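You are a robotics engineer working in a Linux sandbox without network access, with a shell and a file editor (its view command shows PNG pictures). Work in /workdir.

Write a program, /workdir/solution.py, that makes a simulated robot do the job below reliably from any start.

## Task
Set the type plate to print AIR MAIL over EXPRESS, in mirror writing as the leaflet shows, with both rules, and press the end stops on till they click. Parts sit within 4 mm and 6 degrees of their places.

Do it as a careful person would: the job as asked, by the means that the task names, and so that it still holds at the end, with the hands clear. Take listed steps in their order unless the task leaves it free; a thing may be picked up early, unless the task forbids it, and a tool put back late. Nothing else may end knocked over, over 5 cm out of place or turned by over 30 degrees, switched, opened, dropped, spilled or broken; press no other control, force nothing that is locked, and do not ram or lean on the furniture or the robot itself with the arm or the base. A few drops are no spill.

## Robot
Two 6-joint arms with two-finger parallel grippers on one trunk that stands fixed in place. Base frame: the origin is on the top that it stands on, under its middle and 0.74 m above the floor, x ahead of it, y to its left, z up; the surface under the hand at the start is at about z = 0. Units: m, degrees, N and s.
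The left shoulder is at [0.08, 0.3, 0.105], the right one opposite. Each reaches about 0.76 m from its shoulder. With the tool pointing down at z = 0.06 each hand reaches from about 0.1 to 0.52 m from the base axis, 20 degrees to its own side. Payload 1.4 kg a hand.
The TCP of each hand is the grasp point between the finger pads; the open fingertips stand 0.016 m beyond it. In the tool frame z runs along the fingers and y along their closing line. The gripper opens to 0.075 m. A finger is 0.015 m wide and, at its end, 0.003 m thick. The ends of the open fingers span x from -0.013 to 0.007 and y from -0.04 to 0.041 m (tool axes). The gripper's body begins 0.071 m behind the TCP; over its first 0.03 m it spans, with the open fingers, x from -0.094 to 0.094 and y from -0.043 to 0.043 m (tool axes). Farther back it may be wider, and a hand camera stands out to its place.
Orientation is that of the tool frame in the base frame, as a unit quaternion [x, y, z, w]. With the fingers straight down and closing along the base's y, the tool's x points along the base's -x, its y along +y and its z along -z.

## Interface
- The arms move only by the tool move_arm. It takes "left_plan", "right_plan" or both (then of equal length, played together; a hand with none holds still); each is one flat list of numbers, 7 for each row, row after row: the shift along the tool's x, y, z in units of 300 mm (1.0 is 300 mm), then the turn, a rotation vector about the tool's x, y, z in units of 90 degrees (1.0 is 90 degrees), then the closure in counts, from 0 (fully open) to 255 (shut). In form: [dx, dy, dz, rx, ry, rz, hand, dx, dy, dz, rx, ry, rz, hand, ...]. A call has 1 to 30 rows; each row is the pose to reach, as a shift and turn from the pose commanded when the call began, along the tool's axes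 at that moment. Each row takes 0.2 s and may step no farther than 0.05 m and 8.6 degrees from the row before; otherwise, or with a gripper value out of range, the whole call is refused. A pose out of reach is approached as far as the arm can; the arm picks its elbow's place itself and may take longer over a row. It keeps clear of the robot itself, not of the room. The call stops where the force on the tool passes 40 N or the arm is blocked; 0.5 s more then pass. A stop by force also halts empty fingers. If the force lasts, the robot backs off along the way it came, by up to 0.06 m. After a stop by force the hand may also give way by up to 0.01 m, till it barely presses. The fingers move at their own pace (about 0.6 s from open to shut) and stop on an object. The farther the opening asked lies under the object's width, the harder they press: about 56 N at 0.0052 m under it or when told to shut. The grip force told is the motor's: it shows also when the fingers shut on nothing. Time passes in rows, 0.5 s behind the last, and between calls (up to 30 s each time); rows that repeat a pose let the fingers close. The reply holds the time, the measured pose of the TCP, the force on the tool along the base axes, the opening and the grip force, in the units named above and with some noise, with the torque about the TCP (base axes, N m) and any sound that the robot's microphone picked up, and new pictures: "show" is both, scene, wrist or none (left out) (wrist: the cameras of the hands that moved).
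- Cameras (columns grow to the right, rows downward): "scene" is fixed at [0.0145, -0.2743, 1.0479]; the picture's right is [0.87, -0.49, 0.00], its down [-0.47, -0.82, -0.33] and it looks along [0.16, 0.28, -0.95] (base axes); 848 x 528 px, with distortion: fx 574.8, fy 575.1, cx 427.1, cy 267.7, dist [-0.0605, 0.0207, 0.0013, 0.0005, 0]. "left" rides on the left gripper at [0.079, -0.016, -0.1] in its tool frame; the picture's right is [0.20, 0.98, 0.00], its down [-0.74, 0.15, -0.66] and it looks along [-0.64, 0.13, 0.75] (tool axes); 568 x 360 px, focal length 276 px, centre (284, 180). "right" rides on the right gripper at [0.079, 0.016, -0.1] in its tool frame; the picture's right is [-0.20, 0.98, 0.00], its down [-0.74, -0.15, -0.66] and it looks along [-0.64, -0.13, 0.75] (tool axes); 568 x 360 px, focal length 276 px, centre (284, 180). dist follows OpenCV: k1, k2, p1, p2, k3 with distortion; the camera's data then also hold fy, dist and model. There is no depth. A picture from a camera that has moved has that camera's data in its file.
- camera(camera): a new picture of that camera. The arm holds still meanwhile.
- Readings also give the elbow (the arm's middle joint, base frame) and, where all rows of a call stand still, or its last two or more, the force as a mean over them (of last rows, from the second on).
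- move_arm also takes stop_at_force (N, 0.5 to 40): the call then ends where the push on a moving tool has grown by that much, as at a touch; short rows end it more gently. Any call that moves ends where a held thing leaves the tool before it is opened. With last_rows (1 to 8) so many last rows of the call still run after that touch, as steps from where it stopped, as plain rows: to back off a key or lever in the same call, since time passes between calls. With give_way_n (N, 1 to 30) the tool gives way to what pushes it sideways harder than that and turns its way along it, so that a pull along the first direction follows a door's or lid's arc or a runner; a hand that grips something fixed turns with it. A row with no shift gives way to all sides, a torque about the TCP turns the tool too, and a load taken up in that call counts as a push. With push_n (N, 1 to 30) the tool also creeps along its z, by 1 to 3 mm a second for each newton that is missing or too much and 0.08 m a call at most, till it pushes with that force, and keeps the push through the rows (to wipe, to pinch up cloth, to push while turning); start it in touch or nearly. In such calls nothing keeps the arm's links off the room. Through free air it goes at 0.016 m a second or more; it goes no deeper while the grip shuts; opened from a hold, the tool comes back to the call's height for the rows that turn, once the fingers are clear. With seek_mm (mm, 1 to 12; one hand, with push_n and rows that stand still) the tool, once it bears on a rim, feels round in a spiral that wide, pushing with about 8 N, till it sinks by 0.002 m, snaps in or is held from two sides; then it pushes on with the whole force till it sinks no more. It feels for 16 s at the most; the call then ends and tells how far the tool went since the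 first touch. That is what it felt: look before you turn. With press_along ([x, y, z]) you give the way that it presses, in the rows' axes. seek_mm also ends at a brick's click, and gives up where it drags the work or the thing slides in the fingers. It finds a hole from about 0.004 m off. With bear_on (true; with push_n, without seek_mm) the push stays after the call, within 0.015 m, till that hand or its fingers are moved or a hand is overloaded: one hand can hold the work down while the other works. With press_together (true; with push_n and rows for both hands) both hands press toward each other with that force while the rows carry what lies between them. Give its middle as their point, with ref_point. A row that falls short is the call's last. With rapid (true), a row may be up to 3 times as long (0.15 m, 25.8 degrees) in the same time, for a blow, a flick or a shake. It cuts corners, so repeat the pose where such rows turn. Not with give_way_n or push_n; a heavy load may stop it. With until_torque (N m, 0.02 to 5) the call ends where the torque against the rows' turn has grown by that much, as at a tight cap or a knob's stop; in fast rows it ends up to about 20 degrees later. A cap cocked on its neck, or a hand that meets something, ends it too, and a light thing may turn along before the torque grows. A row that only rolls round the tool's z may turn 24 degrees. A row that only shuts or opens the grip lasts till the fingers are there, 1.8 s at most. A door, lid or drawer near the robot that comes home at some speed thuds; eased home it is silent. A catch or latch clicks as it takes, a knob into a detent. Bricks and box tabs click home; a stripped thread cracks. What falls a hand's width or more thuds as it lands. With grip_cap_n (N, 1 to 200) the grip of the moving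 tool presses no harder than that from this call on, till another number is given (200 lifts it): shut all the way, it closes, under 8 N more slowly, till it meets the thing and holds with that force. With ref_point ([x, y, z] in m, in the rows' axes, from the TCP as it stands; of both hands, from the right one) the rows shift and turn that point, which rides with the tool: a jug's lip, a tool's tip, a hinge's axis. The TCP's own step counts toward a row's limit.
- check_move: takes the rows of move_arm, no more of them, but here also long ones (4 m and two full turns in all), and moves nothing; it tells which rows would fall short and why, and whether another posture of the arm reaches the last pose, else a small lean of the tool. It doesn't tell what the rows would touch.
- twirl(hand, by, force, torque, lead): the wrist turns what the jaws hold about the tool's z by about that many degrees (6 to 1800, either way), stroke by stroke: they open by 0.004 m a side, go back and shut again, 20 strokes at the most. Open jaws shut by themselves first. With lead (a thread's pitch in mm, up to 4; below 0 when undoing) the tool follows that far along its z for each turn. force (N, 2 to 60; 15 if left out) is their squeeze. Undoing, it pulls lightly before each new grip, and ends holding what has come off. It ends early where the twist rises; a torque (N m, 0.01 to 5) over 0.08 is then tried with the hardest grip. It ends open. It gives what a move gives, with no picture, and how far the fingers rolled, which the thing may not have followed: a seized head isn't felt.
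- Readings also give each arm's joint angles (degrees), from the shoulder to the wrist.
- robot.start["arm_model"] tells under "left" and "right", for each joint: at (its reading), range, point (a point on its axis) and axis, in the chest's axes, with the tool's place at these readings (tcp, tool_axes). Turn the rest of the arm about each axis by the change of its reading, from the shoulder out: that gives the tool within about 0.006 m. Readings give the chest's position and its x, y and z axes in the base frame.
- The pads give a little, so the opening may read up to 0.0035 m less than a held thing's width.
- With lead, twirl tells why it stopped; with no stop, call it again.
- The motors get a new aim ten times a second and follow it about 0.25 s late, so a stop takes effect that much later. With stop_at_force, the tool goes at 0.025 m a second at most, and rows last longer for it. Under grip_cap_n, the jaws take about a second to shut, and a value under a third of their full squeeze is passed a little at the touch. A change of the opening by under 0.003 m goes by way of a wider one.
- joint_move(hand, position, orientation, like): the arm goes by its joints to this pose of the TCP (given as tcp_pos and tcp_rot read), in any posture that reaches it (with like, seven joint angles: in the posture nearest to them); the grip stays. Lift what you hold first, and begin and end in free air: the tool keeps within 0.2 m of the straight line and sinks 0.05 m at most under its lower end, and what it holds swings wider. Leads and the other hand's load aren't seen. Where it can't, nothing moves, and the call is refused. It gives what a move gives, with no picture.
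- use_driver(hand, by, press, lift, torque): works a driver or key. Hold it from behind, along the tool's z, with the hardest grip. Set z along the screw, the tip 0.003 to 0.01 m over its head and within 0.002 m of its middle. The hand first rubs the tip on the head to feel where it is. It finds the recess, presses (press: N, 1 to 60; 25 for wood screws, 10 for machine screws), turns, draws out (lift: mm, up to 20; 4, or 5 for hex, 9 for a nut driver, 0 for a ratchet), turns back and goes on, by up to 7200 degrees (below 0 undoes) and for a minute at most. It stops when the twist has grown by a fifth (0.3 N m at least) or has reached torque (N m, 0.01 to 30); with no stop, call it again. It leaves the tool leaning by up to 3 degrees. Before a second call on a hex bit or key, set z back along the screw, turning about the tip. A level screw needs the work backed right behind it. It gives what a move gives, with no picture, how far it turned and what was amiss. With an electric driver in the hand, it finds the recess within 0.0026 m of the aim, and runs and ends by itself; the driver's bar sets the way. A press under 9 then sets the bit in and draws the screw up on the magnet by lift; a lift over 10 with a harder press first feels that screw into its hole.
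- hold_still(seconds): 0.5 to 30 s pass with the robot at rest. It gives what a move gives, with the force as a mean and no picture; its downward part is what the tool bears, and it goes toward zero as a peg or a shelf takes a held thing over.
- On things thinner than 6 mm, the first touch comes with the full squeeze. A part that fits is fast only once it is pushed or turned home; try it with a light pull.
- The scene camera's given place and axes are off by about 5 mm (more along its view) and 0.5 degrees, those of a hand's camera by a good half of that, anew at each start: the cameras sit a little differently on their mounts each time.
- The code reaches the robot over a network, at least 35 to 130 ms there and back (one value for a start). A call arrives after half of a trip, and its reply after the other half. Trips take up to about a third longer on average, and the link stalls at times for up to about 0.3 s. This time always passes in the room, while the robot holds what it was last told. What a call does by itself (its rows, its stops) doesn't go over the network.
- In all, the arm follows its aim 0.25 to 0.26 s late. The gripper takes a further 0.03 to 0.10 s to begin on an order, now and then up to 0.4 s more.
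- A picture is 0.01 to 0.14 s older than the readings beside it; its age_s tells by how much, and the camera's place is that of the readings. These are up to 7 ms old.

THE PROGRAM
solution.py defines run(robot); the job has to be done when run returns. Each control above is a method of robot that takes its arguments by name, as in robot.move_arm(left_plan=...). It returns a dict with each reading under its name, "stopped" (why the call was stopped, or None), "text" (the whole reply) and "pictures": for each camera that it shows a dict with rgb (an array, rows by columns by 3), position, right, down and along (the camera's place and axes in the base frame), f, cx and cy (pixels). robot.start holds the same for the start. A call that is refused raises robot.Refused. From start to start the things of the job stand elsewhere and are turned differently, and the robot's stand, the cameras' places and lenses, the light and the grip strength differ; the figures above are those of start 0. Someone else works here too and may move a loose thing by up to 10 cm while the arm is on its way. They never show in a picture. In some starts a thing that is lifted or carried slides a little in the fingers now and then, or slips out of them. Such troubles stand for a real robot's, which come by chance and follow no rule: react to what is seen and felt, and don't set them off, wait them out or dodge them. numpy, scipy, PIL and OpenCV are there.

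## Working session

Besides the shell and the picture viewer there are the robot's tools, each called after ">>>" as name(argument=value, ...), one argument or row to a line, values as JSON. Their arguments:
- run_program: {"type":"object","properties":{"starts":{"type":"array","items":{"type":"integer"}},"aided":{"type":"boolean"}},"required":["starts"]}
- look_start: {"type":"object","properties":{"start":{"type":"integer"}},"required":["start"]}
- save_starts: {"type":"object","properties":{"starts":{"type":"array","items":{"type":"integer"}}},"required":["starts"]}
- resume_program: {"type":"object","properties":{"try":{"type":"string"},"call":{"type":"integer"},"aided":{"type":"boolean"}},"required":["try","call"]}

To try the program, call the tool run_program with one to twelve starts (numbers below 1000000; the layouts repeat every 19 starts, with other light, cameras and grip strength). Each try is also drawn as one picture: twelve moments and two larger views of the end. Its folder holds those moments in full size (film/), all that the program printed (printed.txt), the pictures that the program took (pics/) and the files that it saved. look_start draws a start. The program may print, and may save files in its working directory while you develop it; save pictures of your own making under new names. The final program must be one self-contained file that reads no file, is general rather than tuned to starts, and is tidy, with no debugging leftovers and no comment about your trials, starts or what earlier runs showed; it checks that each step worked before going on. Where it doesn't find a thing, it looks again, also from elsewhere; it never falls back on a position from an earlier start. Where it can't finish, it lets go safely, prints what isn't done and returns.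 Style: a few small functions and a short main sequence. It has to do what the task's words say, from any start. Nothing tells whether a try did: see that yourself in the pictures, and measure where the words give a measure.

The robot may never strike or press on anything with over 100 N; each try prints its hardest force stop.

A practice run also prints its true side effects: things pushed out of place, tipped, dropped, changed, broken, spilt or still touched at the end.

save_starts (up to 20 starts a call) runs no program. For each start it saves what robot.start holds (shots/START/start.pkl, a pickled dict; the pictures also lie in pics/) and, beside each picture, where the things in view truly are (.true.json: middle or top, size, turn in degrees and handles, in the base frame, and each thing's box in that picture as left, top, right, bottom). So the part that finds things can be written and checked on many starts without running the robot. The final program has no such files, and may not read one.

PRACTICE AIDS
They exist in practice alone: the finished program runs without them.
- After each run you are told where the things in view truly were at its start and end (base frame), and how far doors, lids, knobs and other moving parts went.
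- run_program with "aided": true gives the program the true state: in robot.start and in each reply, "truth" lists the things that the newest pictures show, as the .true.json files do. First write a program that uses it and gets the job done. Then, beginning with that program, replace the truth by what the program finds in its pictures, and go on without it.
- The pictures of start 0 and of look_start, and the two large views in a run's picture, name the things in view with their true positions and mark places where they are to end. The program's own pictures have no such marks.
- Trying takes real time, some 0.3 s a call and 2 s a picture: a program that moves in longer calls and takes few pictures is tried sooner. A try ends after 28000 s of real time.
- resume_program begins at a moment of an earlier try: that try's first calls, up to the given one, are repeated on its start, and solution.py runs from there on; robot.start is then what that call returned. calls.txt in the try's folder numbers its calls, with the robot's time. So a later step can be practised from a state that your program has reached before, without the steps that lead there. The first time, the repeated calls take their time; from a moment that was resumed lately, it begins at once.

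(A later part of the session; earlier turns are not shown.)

```bash
cd /workdir; ls runs | tail -12; ls runs/064_start400 runs/064_start400/pics | head -60; cat runs/064_start400/printed.txt | head -10; wc -l src/*
```

```text
062_start321
062_start322
063_start305
064_start400
064_start401
064_start402
064_start403
064_start404
064_start405
064_start406
064_start407
064_start408
runs/064_start400:
calls.txt
film
film.png
pics
printed.txt
solution.py

runs/064_start400/pics:
000_left.json
000_left.png
000_right.json
000_right.png
000_scene.json
000_scene.png
006_scene.json
006_scene.png
012_scene.json
012_scene.png
013_scene.json
013_scene.png
016_scene.json
016_scene.png
017_scene.json
017_scene.png
018_scene.json
018_scene.png
021_scene.json
021_scene.png
022_scene.json
022_scene.png
023_scene.json
023_scene.png
026_scene.json
026_scene.png
027_scene.json
027_scene.png
028_scene.json
028_scene.png
031_scene.json
031_scene.png
032_scene.json
032_scene.png
033_scene.json
033_scene.png
036_scene.json
036_scene.png
037_scene.json
037_scene.png
038_scene.json
038_scene.png
041_scene.json
041_scene.png
042_scene.json
042_scene.png
043_scene.json
043_scene.png
046_scene.json
046_scene.png
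047_scene.json
Setback: the plate is not in sight.
Setback: the plate is not in sight.
Setback: the plate is not in sight.
Setback: the plate is not in sight.
Setback: the plate is not in sight.
Setback: the plate is not in sight.
Setback: the plate is not in sight.
Setback: the plate is not in sight.
Setback: the plate is not in sight.
Setback: the plate is not in sight.
    90 src/a_geom.py
    55 src/b_kin.py
   152 src/c_view.py
   217 src/d_shapes.py
   224 src/e_find.py
   188 src/g_arm.py
   145 src/h_bench.py
   346 src/i_plan.py
   413 src/j_hand.py
   203 src/k_job.py
  2033 total
```

```bash
cd /workdir; cat src/e_find.py | head -260; cat src/h_bench.py
```

```text
# ---------------------------------------------------------------- finding things in a picture

BLOCK_KINDS = [*GLYPHS, "blank", *TOPPLED]
YAWS = np.arange(72) * 5 * DEG
PATCH = np.stack(np.meshgrid(*[np.arange(-24, 25) * MM] * 2), -1)
WINDOW = np.linalg.norm(PATCH, axis=-1) < 23 * MM
INK_SHARE, STEEP = 1.25, 0.6
HALF_TURN = flat_pose(0, 0, np.pi)
ON_TABLE = np.array([0.01, 0.01, 1e-5, 1e-4, 1e-4, 0.1])


@dataclass(eq=False)
class Part:
    """A loose part; a block's evidence tells how well each letter in each yaw has matched it."""
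    kind: str
    frame: np.ndarray
    score: float = 1.0
    evidence: np.ndarray = None
    seen_close: bool = False
    regrips: int = 0
    since: int = field(default_factory=itertools.count().__next__)

    @property
    def place(self):
        return self.frame[:3, 3]

    @property
    def shape(self):
        return SHAPES[self.kind]

    @property
    def astray(self):
        """Whether it has fallen on the plate."""
        return self.place[2] > 0

    def alike(self):
        """All the frames in which it looks the same."""
        return np.array([self.frame @ flat_pose(0, 0, 2 * np.pi * k / self.shape.turns) for k in range(self.shape.turns)])

    def matches(self, other):
        same_sort = self.kind == other.kind or (self.kind in BLOCK_KINDS and other.kind in BLOCK_KINDS)
        offset = apply(inv(self.frame), other.place) / [2 if self.kind == "rule" else 1, 1, 1]
        return same_sort and np.linalg.norm(offset) < 24 * MM

    def merge(self, other):
        """Take in a new sighting, unless it is from afar and the part has been seen from near by."""
        if self.seen_close and not other.seen_close:
            return
        self.seen_close, yaw = other.seen_close, yaw_of(other.frame)
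        if self.kind in BLOCK_KINDS:
            at_odds = other.evidence.flat[self.evidence.argmax()] < other.evidence.max() * (1 - 0.1 / other.score)
            self.evidence = other.evidence + (0 if at_odds and other.score > 0.92 else self.evidence)
            kind, turn_index = np.unravel_index(self.evidence.argmax(), self.evidence.shape)
            self.kind, yaw = BLOCK_KINDS[kind], YAWS[turn_index]
        change = 0 if self.kind == "stop" else wrap(yaw - yaw_of(self.frame), 2 * np.pi / self.shape.turns)
        self.frame = flat_pose(*other.place[:2], yaw_of(self.frame) + change, other.place[2])

    def put_at(self, frame):
        if self.kind in BLOCK_KINDS:
            self.evidence = np.roll(self.evidence, round((yaw_of(frame) - yaw_of(self.frame)) / YAWS[1]), 1)
        self.frame = frame


class Plan:
    """A picture redrawn from above, for one height."""

    def __init__(self, view, centre, half, step, height):
        self.step, self.origin = step, np.asarray(centre[:2]) - half
        axis = np.arange(0, 2 * half + step / 2, step)
        grid = np.stack(np.meshgrid(axis + self.origin[0], axis + self.origin[1], [height]), -1)[:, :, 0]
        pixels = view.project(grid)
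        ahead = (grid - view.camera[:3, 3]) @ view.camera[:3, 2] > 0.02
        self.rgb, self.clear = sample(view.rgb, pixels), (sample(view.clear, pixels) > 0.99) & ahead
        self.bright = self.rgb @ BRIGHT
        self.green = self.clear & is_green(self.rgb) & (self.bright > 35)
        self.warm = self.clear & (self.rgb @ WARM > 0.17 * self.bright + 3)

    def mean(self, mask, radius, inner=0.0):
        """Mean of a mask over a disc or ring round each cell."""
        count = int(radius / self.step)
        distance = np.hypot(*np.ogrid[-count:count + 1, -count:count + 1]) * self.step
        kernel = ((distance <= radius) & (distance >= inner)).astype(np.float32)
        return cv2.filter2D(mask.astype(np.float32), -1, kernel / kernel.sum())

    def peaks(self, score, least, apart):
        score = cv2.GaussianBlur(score.astype(np.float32), (0, 0), 1)
        cells = np.argwhere((score > least) & (score == ndimage.maximum_filter(score, int(apart / self.step) | 1)))
        return self.origin + cells[:, ::-1] * self.step


@lru_cache(maxsize=None)
def letter_faces():
    """One tall image of every letter's face in every turn."""
    turned = [PATCH @ turn(UP * yaw)[:2, :2] for yaw in YAWS]
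    return np.float32(np.vstack([np.clip(0.5 - SHAPES[kind].ink_distance(grid) / MM, 0, 1)
                                 for kind in BLOCK_KINDS for grid in turned]))


def ink_templates(eye, blur):
    """The letters with their red walls, seen from a point given from the block's foot."""
    slant = np.clip(-eye[:2] / eye[2] * (RELIEF - BODY) / MM, -8, 8)
    walls = cv2.line(np.zeros((17, 17), np.uint8), (8, 8), np.int32(np.round(8 + slant)).tolist(), 1)
    inks = cv2.GaussianBlur(cv2.dilate(letter_faces(), walls), (0, 0), blur)
    return inks.reshape(len(BLOCK_KINDS), len(YAWS), -1)[:, :, WINDOW.ravel()]


def body_templates(kind, eye, blur):
    """A block's outline at the height of the ink, seen from a point given from its foot, for each yaw."""
    shape, images = SHAPES[kind], np.zeros((len(YAWS),) + WINDOW.shape, np.float32)
    layers = [(shape.corners, 1)]
    if kind in TOPPLED:
        layers.append((box(1.5 * MM, shape.half[1] - 2.5 * MM, 2.5 * MM, shape.height - 2.5 * MM) - [11.5 * MM, 0, 0], 1.8))
    for image, yaw in zip(images, YAWS):
        for corners, shade in layers[::1 if (eye @ turn(UP * yaw))[0] < -10 * MM else -1]:
            corners = corners @ turn(UP * yaw).T
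            level = corners + (eye - corners) * (RELIEF - corners[:, 2:]) / (eye[2] - corners[:, 2:])
            cv2.fillConvexPoly(image, cv2.convexHull(np.int32((level[:, :2] * 0.97 / MM + 24) * 8)), shade, shift=3)
    return ndimage.gaussian_filter(images, (0, blur, blur))[:, WINDOW]


def read_block(view, spot, foot=0.0, retries=3):
    """The block near this spot: its letter and pose, by correlation with every letter in every turn."""
    centre = np.append(spot, foot)
    eye, blur = view.camera[:3, 3] - centre, float(np.clip(view.pixel_size(centre) / MM, 1, 2.5))
    bodies = {kind: body_templates(kind, eye, blur) for kind in ("blank", *TOPPLED)}
    templates = np.vstack(INK_SHARE * ink_templates(eye, blur) + [bodies.get(kind, bodies["blank"]) for kind in BLOCK_KINDS])
    templates[-len(TOPPLED) * len(YAWS):] *= unit(eye)[2] > STEEP
    plan = Plan(view, spot, 31 * MM, MM, foot + RELIEF)
    red = np.float32(plan.rgb @ RED / np.sqrt(plan.bright + 20))
    values, weights = (np.lib.stride_tricks.sliding_window_view(image, WINDOW.shape)[..., WINDOW].reshape(225, -1)
                       for image in (red, np.float32(plan.clear)))

    def correlate(shifts):
        weight = weights[shifts] / (weights[shifts].sum(1, keepdims=True) + 1)
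        centred = values[shifts] - (weight * values[shifts]).sum(1, keepdims=True)
        spread = weight @ (templates ** 2).T - (weight @ templates.T) ** 2
        return (weight * centred) @ templates.T / np.sqrt((weight * centred ** 2).sum(1)[:, None] * spread.clip(1e-3) + 1e-6)

    cells = np.argwhere(np.ones((15, 15)))
    coarse = np.flatnonzero((cells % 2 == 1).all(1))
    near = np.flatnonzero(np.abs(cells - cells[coarse[correlate(coarse).max(1).argmax()]]).max(1) <= 2)
    scores = correlate(near).reshape(len(near), len(BLOCK_KINDS), len(YAWS))
    cell, kind, yaw = np.unravel_index(scores.argmax(), scores.shape)
    frame = flat_pose(*(spot + (cells[near[cell], ::-1] - 7) * MM), YAWS[yaw], foot)
    if retries and np.abs(cells[near[cell]] - 7).max() == 7:
        return read_block(view, frame[:2, 3], foot, retries - 1)
    visible = weights[near[cell]].mean()
    trust = (unit(eye)[2] * visible ** 2) ** 2 / blur
    return Part(BLOCK_KINDS[kind], frame, scores.max() - 0.3 * (1 - visible), trust * scores.max(0))


def find_blocks(view, plan, foot=0.0):
    """Blocks on the table or, if their foot is higher, on the plate, where they may lie aslant."""
    score = plan.mean(plan.warm, 13 * MM) - plan.mean(plan.warm, 32 * MM, 24 * MM)
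    alone = foot > 0 or plan.mean(plan.green, 36 * MM, 26 * MM) > 0.3
    blocks = [read_block(view, spot, foot) for spot in plan.peaks(score * alone, 0.55, 30 * MM)]
    return [block for block in blocks if block.score > (0.4 if foot else 0.75)]


def find_stops(view, plan):
    shade = plan.mean(plan.bright * plan.green, 34 * MM, 22 * MM) / (plan.mean(plan.green, 34 * MM, 22 * MM) + 0.01)
    dark = plan.clear & ~plan.green & ~plan.warm & (plan.bright < 0.95 * shade)
    score = plan.mean(dark, 11 * MM) - 2 * plan.mean(dark, 32 * MM, 22 * MM)
    alone = plan.mean(plan.green, 32 * MM, 22 * MM) > 0.6
    stops = [Part("stop", flat_pose(*spot, 0)) for spot in plan.peaks(score * alone, 0.55, 30 * MM)]
    for stop in stops:
        stop.score = fit_edges(view, SHAPES["stop"].edges, stop.frame, ON_TABLE + [0, 0, 0.01, 0, 0, 0], (4, 3, 2)).share
    return [stop for stop in stops if stop.score > 0.6]


def find_rules(view, centre, half):
    """Rules by their long red stroke; one end may be hidden."""
    plan = Plan(view, centre, half, 1.5 * MM, RELIEF)
    red = np.float32(plan.rgb @ RED / (plan.bright + 20))
    ridge = plan.warm & (red > 0.1) & (red - cv2.GaussianBlur(red, (0, 0), 3) > 0.06)
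    lines = cv2.HoughLinesP(np.uint8(ridge), 1, 0.5 * DEG, 30, minLineLength=40, maxLineGap=3)
    rules, offsets = [], np.arange(-170, 171) * MM
    segments = [] if lines is None else plan.origin + lines.reshape(-1, 2, 2) * plan.step
    for a, b in sorted(segments, key=lambda ends: -np.linalg.norm(ends[1] - ends[0])):
        along = unit(b - a)
        across = np.outer([-25 * MM, -2 * MM, 0, 2 * MM, 25 * MM], [-along[1], along[0]])
        strip = ((a + b) / 2 + np.outer(offsets, along))[:, None] + across
        ink, warm, green, clear = (sample(np.float32(mask), (strip - plan.origin) / plan.step) > 0.5
                                   for mask in (ridge, plan.warm, plan.green, plan.clear))
        labels = ndimage.label(warm[:, 1:4].any(1))[0]
        run = np.flatnonzero((labels == labels[170]) & ink[:, 1:4].any(1))
        if len(run) < 60 or (green | ~clear)[run][:, [0, 4]].mean(0).min() < 0.4 or green[run][:, [0, 4]].mean() < 0.3:
            continue
        shown = [clear[max(run[0] - 7, 0):run[0] + 1, 1:4].all(), clear[run[-1]:run[-1] + 8, 1:4].all()]
        guesses = np.array([offsets[run[0]] + 78 * MM, offsets[run[-1]] - 78 * MM])[shown]
        if len(guesses) and np.ptp(guesses) < 25 * MM:
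            rule = Part("rule", flat_pose(*((a + b) / 2 + guesses.mean() * along), np.arctan2(along[1], along[0])))
            if all(box_distance(rule.place, other.frame, other.shape.hull) > 8 * MM for other in rules):
                rules.append(rule)
    return rules


def find_parts(view, centre, half):
    """The loose parts that stand on the table round this point."""
    plan = Plan(view, centre, half, 2 * MM, 0.6 * BODY)
    rules = find_rules(view, centre, half)
    blocks = [block for block in find_blocks(view, plan)
              if all((np.abs(apply(inv(rule.frame), block.place)[:2]) > [0.09, 0.014]).any() for rule in rules)]
    return rules + blocks + find_stops(view, plan)


def nearest_half_turn(frame, like):
    return frame @ HALF_TURN if abs(wrap(yaw_of(frame) - yaw_of(like))) > np.pi / 2 else frame


def find_plate(view, centre, half, yaws=YAWS[:36]):
    """A rough pose of the plate, but for half a turn, and how well it stands out: 2 at the best."""
    plan = Plan(view, centre, half, 5 * MM, PLATE_TOP / 2)
    evidence = np.float32(plan.clear & ~plan.green & (plan.bright < 190)) - plan.green
    grid = np.stack(np.meshgrid(*[np.arange(-32, 33) * plan.step] * 2), -1)
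    best = (-np.inf, None)
    for yaw in yaws:
        outside = (np.abs(grid @ turn(UP * yaw)[:2, :2]) - PLATE_HALF).max(-1)
        inner, rim = outside < 0, (outside > 4 * MM) & (outside < 24 * MM)
        score = cv2.filter2D(evidence, -1, np.float32(inner / inner.sum() - rim / rim.sum()), borderType=cv2.BORDER_CONSTANT)
        row, column = np.unravel_index(score.argmax(), score.shape)
        if score.max() > best[0]:
            best = (score.max(), flat_pose(*(plan.origin + np.array([column, row]) * plan.step), yaw))
    return best[1], best[0]
# ---------------------------------------------------------------- the map of the table

AREA_CENTRE, AREA_HALF, CELL = np.array([0.3, 0.0]), 0.8, 5 * MM
IN_SIGHT = np.array([0.005] * 3 + [0.04] * 3)
STEADY, ROUGHLY = IN_SIGHT / [1, 1, 1, 2, 2, 2], 3 * IN_SIGHT
AREA_SHAPE = (round(2 * AREA_HALF / CELL) + 1,) * 2


def map_value(grid, points):
    cells = np.clip(np.round((points[..., :2] - AREA_CENTRE + AREA_HALF) / CELL).astype(int), 0, AREA_SHAPE[0] - 1)
    return grid[cells[..., 1], cells[..., 0]]


def distance_from(mask):
    """Each cell's distance from a region of the map; negative inside it."""
    return (ndimage.distance_transform_edt(~mask) - ndimage.distance_transform_edt(mask)) * CELL if mask.any() else 1.0 + mask


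def is_bare(view, part):
    """Whether the picture shows the table where this part should be; a rule may lie a little to either side."""
    half = part.shape.half * 0.6 + [0, 12 * MM * (part.kind == "rule")]
    grid = np.stack(np.meshgrid(*np.linspace(-half, half, 9).T, [6 * MM, 15 * MM]), -1).reshape(-1, 3)
    pixels = view.project(apply(part.frame, grid))
    clear = sample(view.clear, pixels) > 0.99
    return clear.mean() > 0.5 and is_green(sample(view.rgb, pixels))[clear].mean() > 0.8


class Bench:
    """What is known of the table: the plate, the parts set in it, the loose parts, free ground and tall things."""

    def __init__(self):
        self.plate, self.way_round, self.placed, self.parts = None, 0, [], []
        self.known, self.green, self.white = np.zeros((3,) + AREA_SHAPE, bool)
        self.free_room = self.tall_room = self.table_room = None
        self.failures, self.dropped = [], False

    def note_plate(self, view):
        """Find the plate in the fixed camera's view; once the hands have seen it, only a clear shift near by counts."""
        centre, half = (self.plate[:3, 3], 0.26) if self.way_round else (AREA_CENTRE, 0.55)
        rough, score = find_plate(view, centre, half)
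        if score < 1.5:
            return False
        frame = self.fit_outline(view, nearest_half_turn(rough, self.plate) if self.way_round else rough, ON_TABLE, (8, 5, 3))
        if self.way_round and (np.abs(untwist(inv(self.plate) @ frame)) < [10 * MM] * 3 + [3 * DEG] * 3).all():
            return False
        self.plate = frame
        return True

    def fit_outline(self, view, rough, leeway, reaches):
        return fit_edges(view.silhouettes().without(self.placed_hulls(rough)), plate_outline, rough, leeway, reaches).frame

    def seek_plate(self, view):
        """The best fit of the plate near its place on the map and, while it is empty, also the other way round."""
        rough = find_plate(view, self.plate[:3, 3], 0.25, yaw_of(self.plate) + YAWS[:5] - YAWS[2])[0]
        outline = self.fit_outline(view, rough, ROUGHLY, (48, 32, 24, 16, 16, 10, 6, 3))
        steps = np.arange(-20, 21, 5) if self.placed else (0, -4, 4)
        shifts = [shift(x * MM, y * MM) for x, y in itertools.product(steps, steps)]
        return [max((self.fit_plate(view, guess @ offset, ROUGHLY) for offset in shifts), key=lambda fit: fit.hits)
                for guess in [outline] + [outline @ HALF_TURN] * (not self.placed)]

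    def fit_plate(self, view, guess, leeway, scant=False):
        """Fit the plate by those of its edges that its parts leave in sight and by the nearer letters.

        Where those are scant, farther letters and the outlines of the complete lines count as well.
        """
        eye = apply(inv(guess), view.camera[:3, 3])
        rows = plate_edges(eye)
        rows = [rows[sample(view.without(self.placed_hulls(guess), 3).clear, view.project(apply(guess, rows[:, :3]))) > 0.99]]
        for part in self.placed:
            if part.kind in GLYPHS and unit(eye - part.place - UP * RELIEF)[2] > (0.25 if scant else 0.5):
                ink = part.shape.edges(eye - part.place)
                rows.append(ink[(ink[:, 9:] == RED).all(1)][::3] + np.r_[part.place, np.zeros(9)])
        if scant and len(self.placed) >= sum(map(len, TEXT)):
            rows += [line.edges(eye - place) + np.r_[place, np.zeros(9)] for line, place in LINES]
        return fit_edges(view, lambda _: np.vstack(rows), guess, leeway, (7, 5, 3, 2))

    def note_ground(self, view):
        """Map the bare table, where it ends, and the white boards that stand on it, also when a shadow falls on them."""
        plan = Plan(view, AREA_CENTRE, AREA_HALF, CELL, 0.0)
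        self.known |= plan.clear
        self.green[plan.clear] = plan.green[plan.clear]
        self.white = (self.white | plan.clear & ~plan.warm & (plan.bright > 140)) & ~self.green
        nearest = tuple(ndimage.distance_transform_edt(~self.known, return_distances=False, return_indices=True))
        table = np.uint8(self.green[nearest])
        if self.plate is not None:
            corners = apply(self.plate, box(*PLATE_HALF + 25 * MM, 0, 0))[:4, :2]
            cv2.fillConvexPoly(table, np.int32((corners - plan.origin) / CELL), 1)
        beyond = cv2.morphologyEx(1 - table, cv2.MORPH_OPEN, cv2.getStructuringElement(cv2.MORPH_ELLIPSE, (11, 11))) > 0
        white, boards = np.uint8(self.white & beyond), np.zeros(AREA_SHAPE, np.uint8)
        for outline in cv2.findContours(cv2.dilate(white, np.ones((3, 3))), cv2.RETR_EXTERNAL, cv2.CHAIN_APPROX_SIMPLE)[0]:
            if cv2.contourArea(outline) * CELL ** 2 > 0.006:
                cv2.fillConvexPoly(boards, cv2.convexHull(outline), 1)
        self.tall_room, self.table_room = distance_from(beyond & (boards > 0)[nearest]), distance_from(beyond)
        self.free_room = distance_from(~ndimage.median_filter(self.green, 3))

    def note_parts(self, view, centre, half):
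        """Bring the loose parts round this point up to date; returns those that were seen."""
        if self.plate is not None:
            view = view.without([apply(self.plate, PLATE_HULL)] + self.placed_hulls(self.plate), 0)
        seen = []
        for found in find_parts(view, centre, half):
            found.seen_close = view.pixel_size(found.place) < MM and unit(view.camera[:3, 3] - found.place)[2] > STEEP
            part = next((part for part in self.parts if part.matches(found)), found)
            if part is found:
                self.parts.append(found)
            else:
                part.merge(found)
            seen.append(part)
        self.parts = [part for part in self.parts if (part in seen or not is_bare(view, part)) and not self.overlaps(part)]
        return [part for part in seen if part in self.parts]

    def find_strays(self, view):
        """The blocks that have fallen on the plate."""
        view, foot = view.without(self.placed_hulls(self.plate)), PLATE_FLOOR + 2 * MM
        found = find_blocks(view, Plan(view, self.plate[:3, 3], 0.13, 2 * MM, foot + 0.6 * BODY), foot)
        return [part for part in found if box_distance(part.place, self.plate, PLATE_HULL) < 5 * MM]

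    def overlaps(self, part):
        """Whether the plate, a rule or the foot of an arm is where this part seemed to be."""
        boxes = [(rule.frame, rule.shape.hull) for rule in self.parts if rule.kind == "rule" and part.kind != "rule"]
        boxes += [(self.plate, PLATE_HULL)] * (self.plate is not None)
        boxes += [(shift(*arm_root(side)[:2]), ARM_FOOT) for side in SIDES.values()]
        return any(box_distance(part.place, frame, hull) < 8 * MM for frame, hull in boxes)

    def forget(self, part):
        self.parts = [other for other in self.parts if other is not part]

    def placed_hulls(self, plate):
        return [apply(plate @ part.frame, part.shape.hull) for part in self.placed]

    def room(self, points, but=None):
        """Distance from these points to all that lies on the table."""
        boxes = [(part.frame, part.shape.hull) for part in self.parts if part is not but] + [(self.plate, PLATE_HULL)]
        boxes += [(self.plate @ part.frame, part.shape.hull) for part in self.placed]
        return np.min([box_distance(points, frame, hull) for frame, hull in boxes], 0)

    def free_frames(self, kind):
        """Poses on the bare table, twelve yaws for each spot, and the room that a part would have in them."""
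        spots = np.mgrid[0.12:0.66:0.045, -0.54:0.55:0.045].reshape(2, -1).T
        spots = spots[map_value(self.free_room, spots) > 30 * MM]
        frames = np.array([[flat_pose(*spot, yaw) for yaw in YAWS[::6]] for spot in spots]).reshape(-1, 12, 4, 4)
        points = apply(frames, SHAPES[kind].outline)
        room = np.minimum(map_value(self.free_room, points), self.room(points)).min(-1)
        keep = room.max(1) > 18 * MM
        return frames[keep], room[keep]
```

View /workdir/runs/064_start400/pics/006_scene.png

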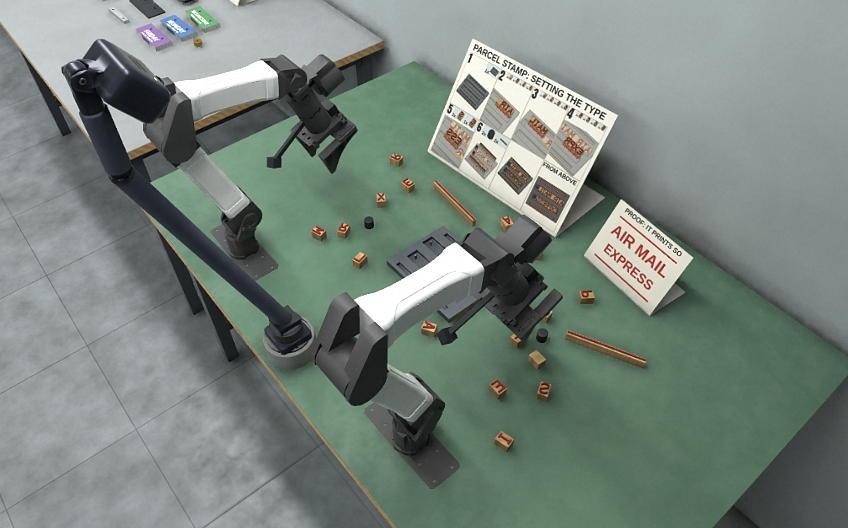

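```bash
cd /workdir; cat src/c_view.py src/k_job.py; cat ld.py
```

```text
# ---------------------------------------------------------------- pictures and edge fitting

BRIGHT = np.array([1, 1, 1]) / 3
WARM = np.array([1, -0.5, -0.5])
RED = np.array([1, -1.6, 0.6])
NOT_GREEN = np.array([1, -2.0, 1])
TABLE_COLOUR = np.array([90.0, 117, 97])


def camera_pose(picture):
    axes = np.array([picture["right"], picture["down"], picture["along"]]).T
    return pose(Rotation.from_matrix(axes).as_matrix(), picture["position"])


def white_balance(picture):
    """Gains that give the green table its usual colour."""
    rgb = cv2.blur(picture["rgb"], (9, 9)).reshape(-1, 3).astype(float)
    other = rgb @ NOT_GREEN
    return TABLE_COLOUR / np.median(rgb[other <= np.percentile(other, 10)], 0)


def is_green(colours):
    return colours @ NOT_GREEN < -0.22 * (colours @ BRIGHT)


def sample(image, pixels):
    """Image values at fractional pixels; zero outside the image."""
    grid = np.clip(pixels, -99, 9999).astype(np.float32).reshape(len(pixels), -1, 2)
    return cv2.remap(image, grid, None, cv2.INTER_LINEAR).reshape(pixels.shape[:-1] + image.shape[2:])


class View:
    """A picture, the pose of its camera and a mask of the pixels that show the scene."""

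    def __init__(self, picture, camera, gains=1.0):
        self.rgb = cv2.GaussianBlur((picture["rgb"] * gains).astype(np.float32), (0, 0), 0.6)
        self.camera = camera
        self.focal = np.array([picture["f"], picture.get("fy", picture["f"])])
        self.centre = np.array([picture["cx"], picture["cy"]]) - 0.5
        self.lens = np.array(picture.get("dist", np.zeros(5)), float)
        self.clear = np.ones(self.rgb.shape[:2], np.float32)

    def project(self, points):
        local = apply(inv(self.camera), points)
        depth = np.maximum(local[..., 2], 0.005)
        x, y = local[..., 0] / depth, local[..., 1] / depth
        if self.lens.any():
            k1, k2, p1, p2, k3 = self.lens
            square = np.minimum(x * x + y * y, 2.0)
            gain = 1 + square * (k1 + square * (k2 + square * k3))
            x, y = (x * gain + 2 * p1 * x * y + p2 * (square + 2 * x * x),
                    y * gain + 2 * p2 * x * y + p1 * (square + 2 * y * y))
        return np.stack([x, y], -1) * self.focal + self.centre

    def pixel_size(self, point):
        return np.linalg.norm(point - self.camera[:3, 3], axis=-1) / self.focal[0]

    def outline(self, points):
        """Mask of the convex hull of these points."""
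        hull = cv2.convexHull(np.round(np.clip(self.project(points), -3000, 3000) * 8).astype(np.int32))
        return cv2.fillConvexPoly(np.zeros(self.clear.shape, np.uint8), hull, 1, shift=3)

    def silhouettes(self):
        """The same view with all but the table in plain grey."""
        other = copy.copy(self)
        other.rgb = cv2.GaussianBlur(np.float32(np.where(is_green(self.rgb)[..., None], TABLE_COLOUR, 100)), (0, 0), 1)
        return other

    def without(self, bodies, margin=2):
        """The same view with these convex bodies masked out."""
        hidden = np.zeros(self.clear.shape, np.uint8)
        for body in bodies:
            hidden |= self.outline(body)
        other = copy.copy(self)
        other.clear = self.clear * (1 - cv2.dilate(hidden, np.ones((2 * margin + 1,) * 2, np.uint8)))
        return other


def edge(start, end, outward, contrast, step=4 * MM):
    """Rows of [middle, half span, outward, contrast]; the colour contrast falls toward outward."""
    start, end = np.asarray(start, float), np.asarray(end, float)
    count = max(1, round(np.linalg.norm(end - start) / step))
    middles = start + (np.arange(count)[:, None] + 0.5) / count * (end - start)
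    rest = np.concatenate([(end - start) / count * 0.4, outward, contrast])
    return np.hstack([middles, np.tile(rest, (count, 1))])


def find_edges(view, frame, edges, reach):
    """For each visible edge piece: its row, the image normal, the pixel found and whether one was found."""
    points = apply(frame, edges[:, :3])
    middle = view.project(points)
    span = view.project(points + edges[:, 3:6] @ frame[:3, :3].T) - middle
    outward = view.project(points + edges[:, 6:9] @ frame[:3, :3].T * MM) - middle
    normal = unit(span[:, ::-1] * [1, -1])
    normal *= np.sign((normal * outward).sum(1))[:, None]
    offsets = np.arange(-reach - 1, reach + 1.01, 0.5)
    grid = (middle[:, None, None] + offsets[:, None, None] * normal[:, None, None]
            + np.linspace(-1, 1, 5)[:, None] * span[:, None, None])
    clear = sample(view.clear, grid).min(2) > 0.99
    colours = sample(view.rgb, grid).mean(2)
    profile = (colours * edges[:, None, 9:12]).sum(2) / (colours.mean((1, 2))[:, None] + 15)
    fall = (profile[:, :-2] - profile[:, 2:]) * (clear[:, :-2] & clear[:, 2:])
    offsets = offsets[1:-1]
    best = np.argmax((fall * np.exp(-0.5 * (offsets / reach) ** 2))[:, 1:-1], 1) + 1
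    before, peak, after = (fall[np.arange(len(edges)), best + k] for k in (-1, 0, 1))
    offset = offsets[best] + 0.25 * np.clip((after - before) / (2 * peak - before - after + 1e-9), -2, 2)
    found = (peak > 0.045) & (peak >= 0.9 * np.maximum(before, after)) & (before != 0) & (after != 0)
    seen = clear[:, np.abs(np.arange(clear.shape[1]) - clear.shape[1] // 2) <= 3].all(1)
    return edges[seen], normal[seen], (middle + offset[:, None] * normal)[seen], found[seen]


@dataclass
class Fit:
    """A fitted pose, the edge pieces that agree with it, their share, and their share along x or y if that is less."""
    frame: np.ndarray
    information: np.ndarray
    hits: int
    share: float
    least_share: float

    def spread(self):
        """Standard deviations of the pose that the picture alone supports."""
        return np.sqrt(np.diag(np.linalg.inv(self.information + np.eye(6))))


def fit_edges(view, model, guess, leeway, reaches=(6, 4, 2.5, 2), start=None):
    """Move a model from its guessed pose till its edges lie on those in the picture.

    The leeway holds it back: six standard deviations in the model's frame, or their covariance.
    """
    frame = guess if start is None else start
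    prior = np.linalg.inv(leeway if np.ndim(leeway) == 2 else np.diag(np.square(leeway)))
    for reach in reaches:
        edges, normal, target, found = find_edges(view, frame, model(apply(inv(frame), view.camera[:3, 3])), reach)
        if found.sum() < 6:
            return Fit(frame, np.zeros((6, 6)), 0, 0.0, 0.0)
        points, normal, target = edges[found, :3], normal[found], target[found]
        for _ in range(3):
            world = apply(frame, points)
            pixels = view.project(world)
            miss = ((pixels - target) * normal).sum(1)
            moved = view.project(world + 1e-5 * frame[:3, :3].T[:, None])
            slope = ((moved - pixels) * normal).sum(2).T / 1e-5
            jacobian = np.hstack([slope, np.cross(points, slope)])
            weight = 1 / (1 + (miss / (0.25 * reach)) ** 2) / max(0.6, 0.25 * reach) ** 2
            information = jacobian.T @ (jacobian * weight[:, None])
            pull = jacobian.T @ (weight * miss) + prior @ untwist(inv(guess) @ frame)
            frame = frame @ twist(-np.linalg.solve(information + prior, pull))
    found[found] = np.abs(miss) < np.maximum(0.9, 0.4 * MM / view.pixel_size(world))
    crosswise = np.abs(edges[:, 4]) > np.abs(edges[:, 3])
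    shares = [found[group].mean() for group in (crosswise, ~crosswise) if group.sum() > 7]
    return Fit(frame, information, int(found.sum()), found.mean(), min(shares + [found.mean()]))
# ---------------------------------------------------------------- the job

def setting_order():
    """Each part with its pose on the plate, in the leaflet's order: the lines from the right, rules, end stops."""
    steps = []
    for line, (_, wall, middle, _) in zip(TEXT, CHANNELS):
        steps += [(kind, shift(wall - (k + 0.5) * PITCH, middle, PLATE_FLOOR)) for k, kind in enumerate(line)]
    steps += [("rule", shift(0, middle, PLATE_FLOOR)) for middle in CHANNELS[2:, 2]]
    return steps + [("stop", shift(*pin, PLATE_FLOOR)) for pin in PINS]


class Job:
    def __init__(self, robot):
        self.robot, self.bench = robot, Bench()
        self.arms = [Setter(robot, name, self.bench) for name in SIDES]
        self.survey(robot.start["pictures"]["scene"])

    def survey(self, picture=None):
        """Bring the map up to date from the fixed camera."""
        picture = picture or self.robot.camera(camera="scene")["pictures"]["scene"]
        arms = [body for arm in self.arms for body in arm_bodies(arm.side, arm.joints)]
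        view = View(picture, camera_pose(picture), white_balance(picture)).without(arms)
        if self.bench.note_plate(view):
            for arm in self.arms:
                arm.doubt_calibration()
        self.bench.note_ground(view)
        self.bench.note_parts(view, AREA_CENTRE, 0.65)
        trace("survey", self.bench)

    def prepare(self):
        """Move the arms out of the fixed camera's view, map the table and calibrate the arms."""
        for arm in self.arms:
            arm.lift()
            arm.move(tucked_pose(arm.side, arm.joints[0]))
        self.survey()
        self.stand_back()
        if self.bench.plate is None:
            raise Setback("the plate is not in sight")
        for arm in self.nearest_first(self.bench.plate[:3, 3]):
            self.use(arm)
        return True

    def nearest_first(self, point):
        return sorted(self.arms, key=lambda arm: np.linalg.norm(arm_root(arm.side) - point))

    def stand_back(self):
        """Empty the hands, park the arms and take stock."""
        for arm in self.arms:
            arm.lift()
            if arm.held:
                self.survey()
                arm.lay_aside()
        for arm in self.arms:
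            arm.park()
        self.survey()
        return True

    def use(self, arm):
        for other in self.arms:
            if other is not arm:
                other.park()
        if not arm.calibrated:
            arm.calibrate()
        return arm

    def candidates(self, kind):
        """Loose parts of this kind, or else the toppled block that is likeliest to be one; and whether they are upright.

        A letter that lies face down looks like the blank, which is the one that has been there longest.
        """
        parts = sorted(self.bench.parts, key=lambda part: part.since)
        blanks = [part for part in parts if part.kind == "blank"]
        blank = blanks[:all(part.kind != "blank" for part in self.bench.placed)]
        upright = blank if kind == "blank" else [part for part in parts if part.kind == kind]
        if upright or kind not in BLOCK_KINDS:
            return upright, True
        toppled = [part for part in parts if part.seen_close and part.kind in ("blank", *TOPPLED) and part not in blank]
        return toppled[-1:], False

    def inspect(self, point, aside=0.0):
        arm = min(self.arms, key=lambda arm: plan_look(arm, self.bench, point, 0.07, aside)[0])
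        self.use(arm).inspect(point, aside)

    def search(self, kind, count, aside):
        """Look for parts of this kind with the fixed camera, then with the hands: at doubtful blocks, then everywhere."""
        self.stand_back()
        blocks = [part for part in self.bench.parts if kind in BLOCK_KINDS and part.kind in BLOCK_KINDS]
        likely = [BLOCK_KINDS.index(other) for other in (kind, "blank", *TOPPLED) if blocks]
        blocks.sort(key=lambda part: -part.evidence[likely].max() / part.evidence.max())
        grid = np.mgrid[0.14:0.7:0.13, -0.52:0.53:0.13, 0:1].reshape(3, -1).T
        grid = grid[map_value(self.bench.table_room, grid) > 0]
        grid = sorted(grid, key=lambda point: np.linalg.norm(point - self.bench.plate[:3, 3]))
        for point in [part.place for part in blocks if aside or not part.seen_close] + grid:
            if len(self.candidates(kind)[0]) >= count:
                return
            self.inspect(point, aside)

    def find(self, kind, count=1):
        for aside in (0, 50 * DEG, -50 * DEG):
            if len(self.candidates(kind)[0]) < count:
                self.search(kind, count, aside)
            if len(self.candidates(kind)[0]) >= count:
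                return self.candidates(kind)
        raise Hopeless(f"no {kind} is found")

    def choose(self, parts, use, aim):
        """The cheapest move that the robot finds clear of itself."""
        for _ in range(15):
            move = plan_move(self.bench, self.arms, parts, use, aim)
            trace("move", move)
            if move.cost > TOO_COSTLY:
                break
            arm = self.use(move.arm)
            arm.open_to(move.grip.opening(move.skew))
            barred = [tool for tool in (move.tool(move.frame), move.goal @ move.grip.tool) if not arm.reaches(tool)]
            if not barred:
                return move
            self.bench.failures += [(arm, tool, 10) for tool in barred]
        raise Setback("the part is out of reach")

    def make_move(self, parts, use, aim):
        """Put one of these parts to its use, or bring it one move nearer to that; whether it has been used."""
        move, failures = self.choose(parts, use, aim), self.bench.failures
        failures.append((move.arm, move.tool(move.frame), 2))
        move.arm.pick(move)
        failures[-1] = (move.arm, move.goal @ move.grip.tool, 2)
        if move.use == "set":
            move.arm.set_in(aim)
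        elif move.use == "rake":
            move.arm.rake(aim)
        elif move.use == "roll":
            move.arm.roll_over(move.goal)
        else:
            move.arm.put_down(move.goal)
        failures.pop()
        return move.use == use

    def rake(self, parts, rules):
        """Sweep the nearest of these far parts nearer with another one of these rules; a letter is read first."""
        part = min(parts, key=lambda part: remoteness(self.arms, part))
        kind, rules = part.kind, [rule for rule in rules if rule is not part]
        if kind in GLYPHS:
            self.inspect(part.place)
        if part in self.bench.parts and part.kind == kind and self.make_move(rules, "rake", part):
            self.stand_back()
            self.inspect(part.place)

    def steps_left(self):
        return setting_order()[len(self.bench.placed):]

    def count_left(self, kind):
        return sum(other == kind for other, _ in self.steps_left())

    def due(self):
        """The like parts to move next, whether they are upright, and their slot.

        Remote rules and stops are fetched before a rule is set, while there still is one to rake with.
        """
        steps = self.steps_left()
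        for kind, slot in steps * (steps[0][0] == "rule"):
            count = self.count_left(kind)
            part = sorted(self.find(kind, count)[0], key=lambda part: remoteness(self.arms, part))[count - 1]
            if remoteness(self.arms, part) > REMOTE:
                return [part], True, slot
        return *self.find(steps[0][0]), steps[0][1]

    def place_next(self):
        """Bring the next part into its slot, or one move nearer to it; whether it is in."""
        stray = self.bench.dropped and self.use(self.nearest_first(self.bench.plate[:3, 3])[0]).find_stray()
        self.bench.dropped = bool(stray)
        parts, upright, slot = ([stray], False, None) if stray else self.due()
        rules = self.count_left("rule")
        if rules > (parts[0].kind == "rule") and all(out_of_reach(self.arms, self.bench, part) for part in parts):
            self.rake(parts, self.find("rule", rules)[0])
            return False
        return self.make_move(parts, "set" if upright else "roll", slot) and upright

    def persist(self, step):
        """Repeat a step till it is done, standing back after each setback; False if that leads nowhere."""
        troubled = False
        for _ in range(24):
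            try:
                if troubled:
                    troubled = not self.stand_back()
                if step():
                    return True
            except (Setback, self.robot.Refused) as trouble:
                print(f"Setback: {trouble}.")
                trace("setback", trouble)
                troubled = True
            except Hopeless as trouble:
                print(f"Giving up: {trouble}.")
                break
        return False


def run(robot):
    job = Job(robot)
    going = job.persist(job.prepare)
    while going and job.steps_left():
        going = job.persist(job.place_next)
    job.persist(job.stand_back)
    print("The plate is set." if going else "Not set: " + ", ".join(kind for kind, _ in job.steps_left()))
from show import *
import io,zlib
def state(run,call):
    f=glob.glob(f'/workdir/runs/{run}*/state_{int(call):04d}*')[0]
    class U(pickle.Unpickler):
        def persistent_load(s,k): return None if k in('robot','None') else getattr(built,k)
    return U(io.BytesIO(zlib.decompress(open(f,'rb').read()))).load()
def mapim(b,m):
    v=View(m,camera_pose(m),white_balance(m)); p=Plan(v,AREA_CENTRE,AREA_HALF,CELL,0.); im=bgr(p.rgb)
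    for g,c in ((b.table_room,(0,255,255)),(b.tall_room,(0,0,255))): cv2.drawContours(im,cv2.findContours(np.uint8(g<0),1,1)[0],-1,c,1)
    return im,lambda q: tuple(np.int32((np.asarray(q)[:2]-p.origin)/p.step).tolist())
def upright(im,S=2): return cv2.resize(cv2.rotate(im[::-1].copy(),cv2.ROTATE_90_COUNTERCLOCKWISE),None,fx=S,fy=S)
def loadpic(f):
    m=json.load(open(f[:-4]+'.json')); m['rgb']=cv2.imread(f)[...,::-1].copy(); return m
```

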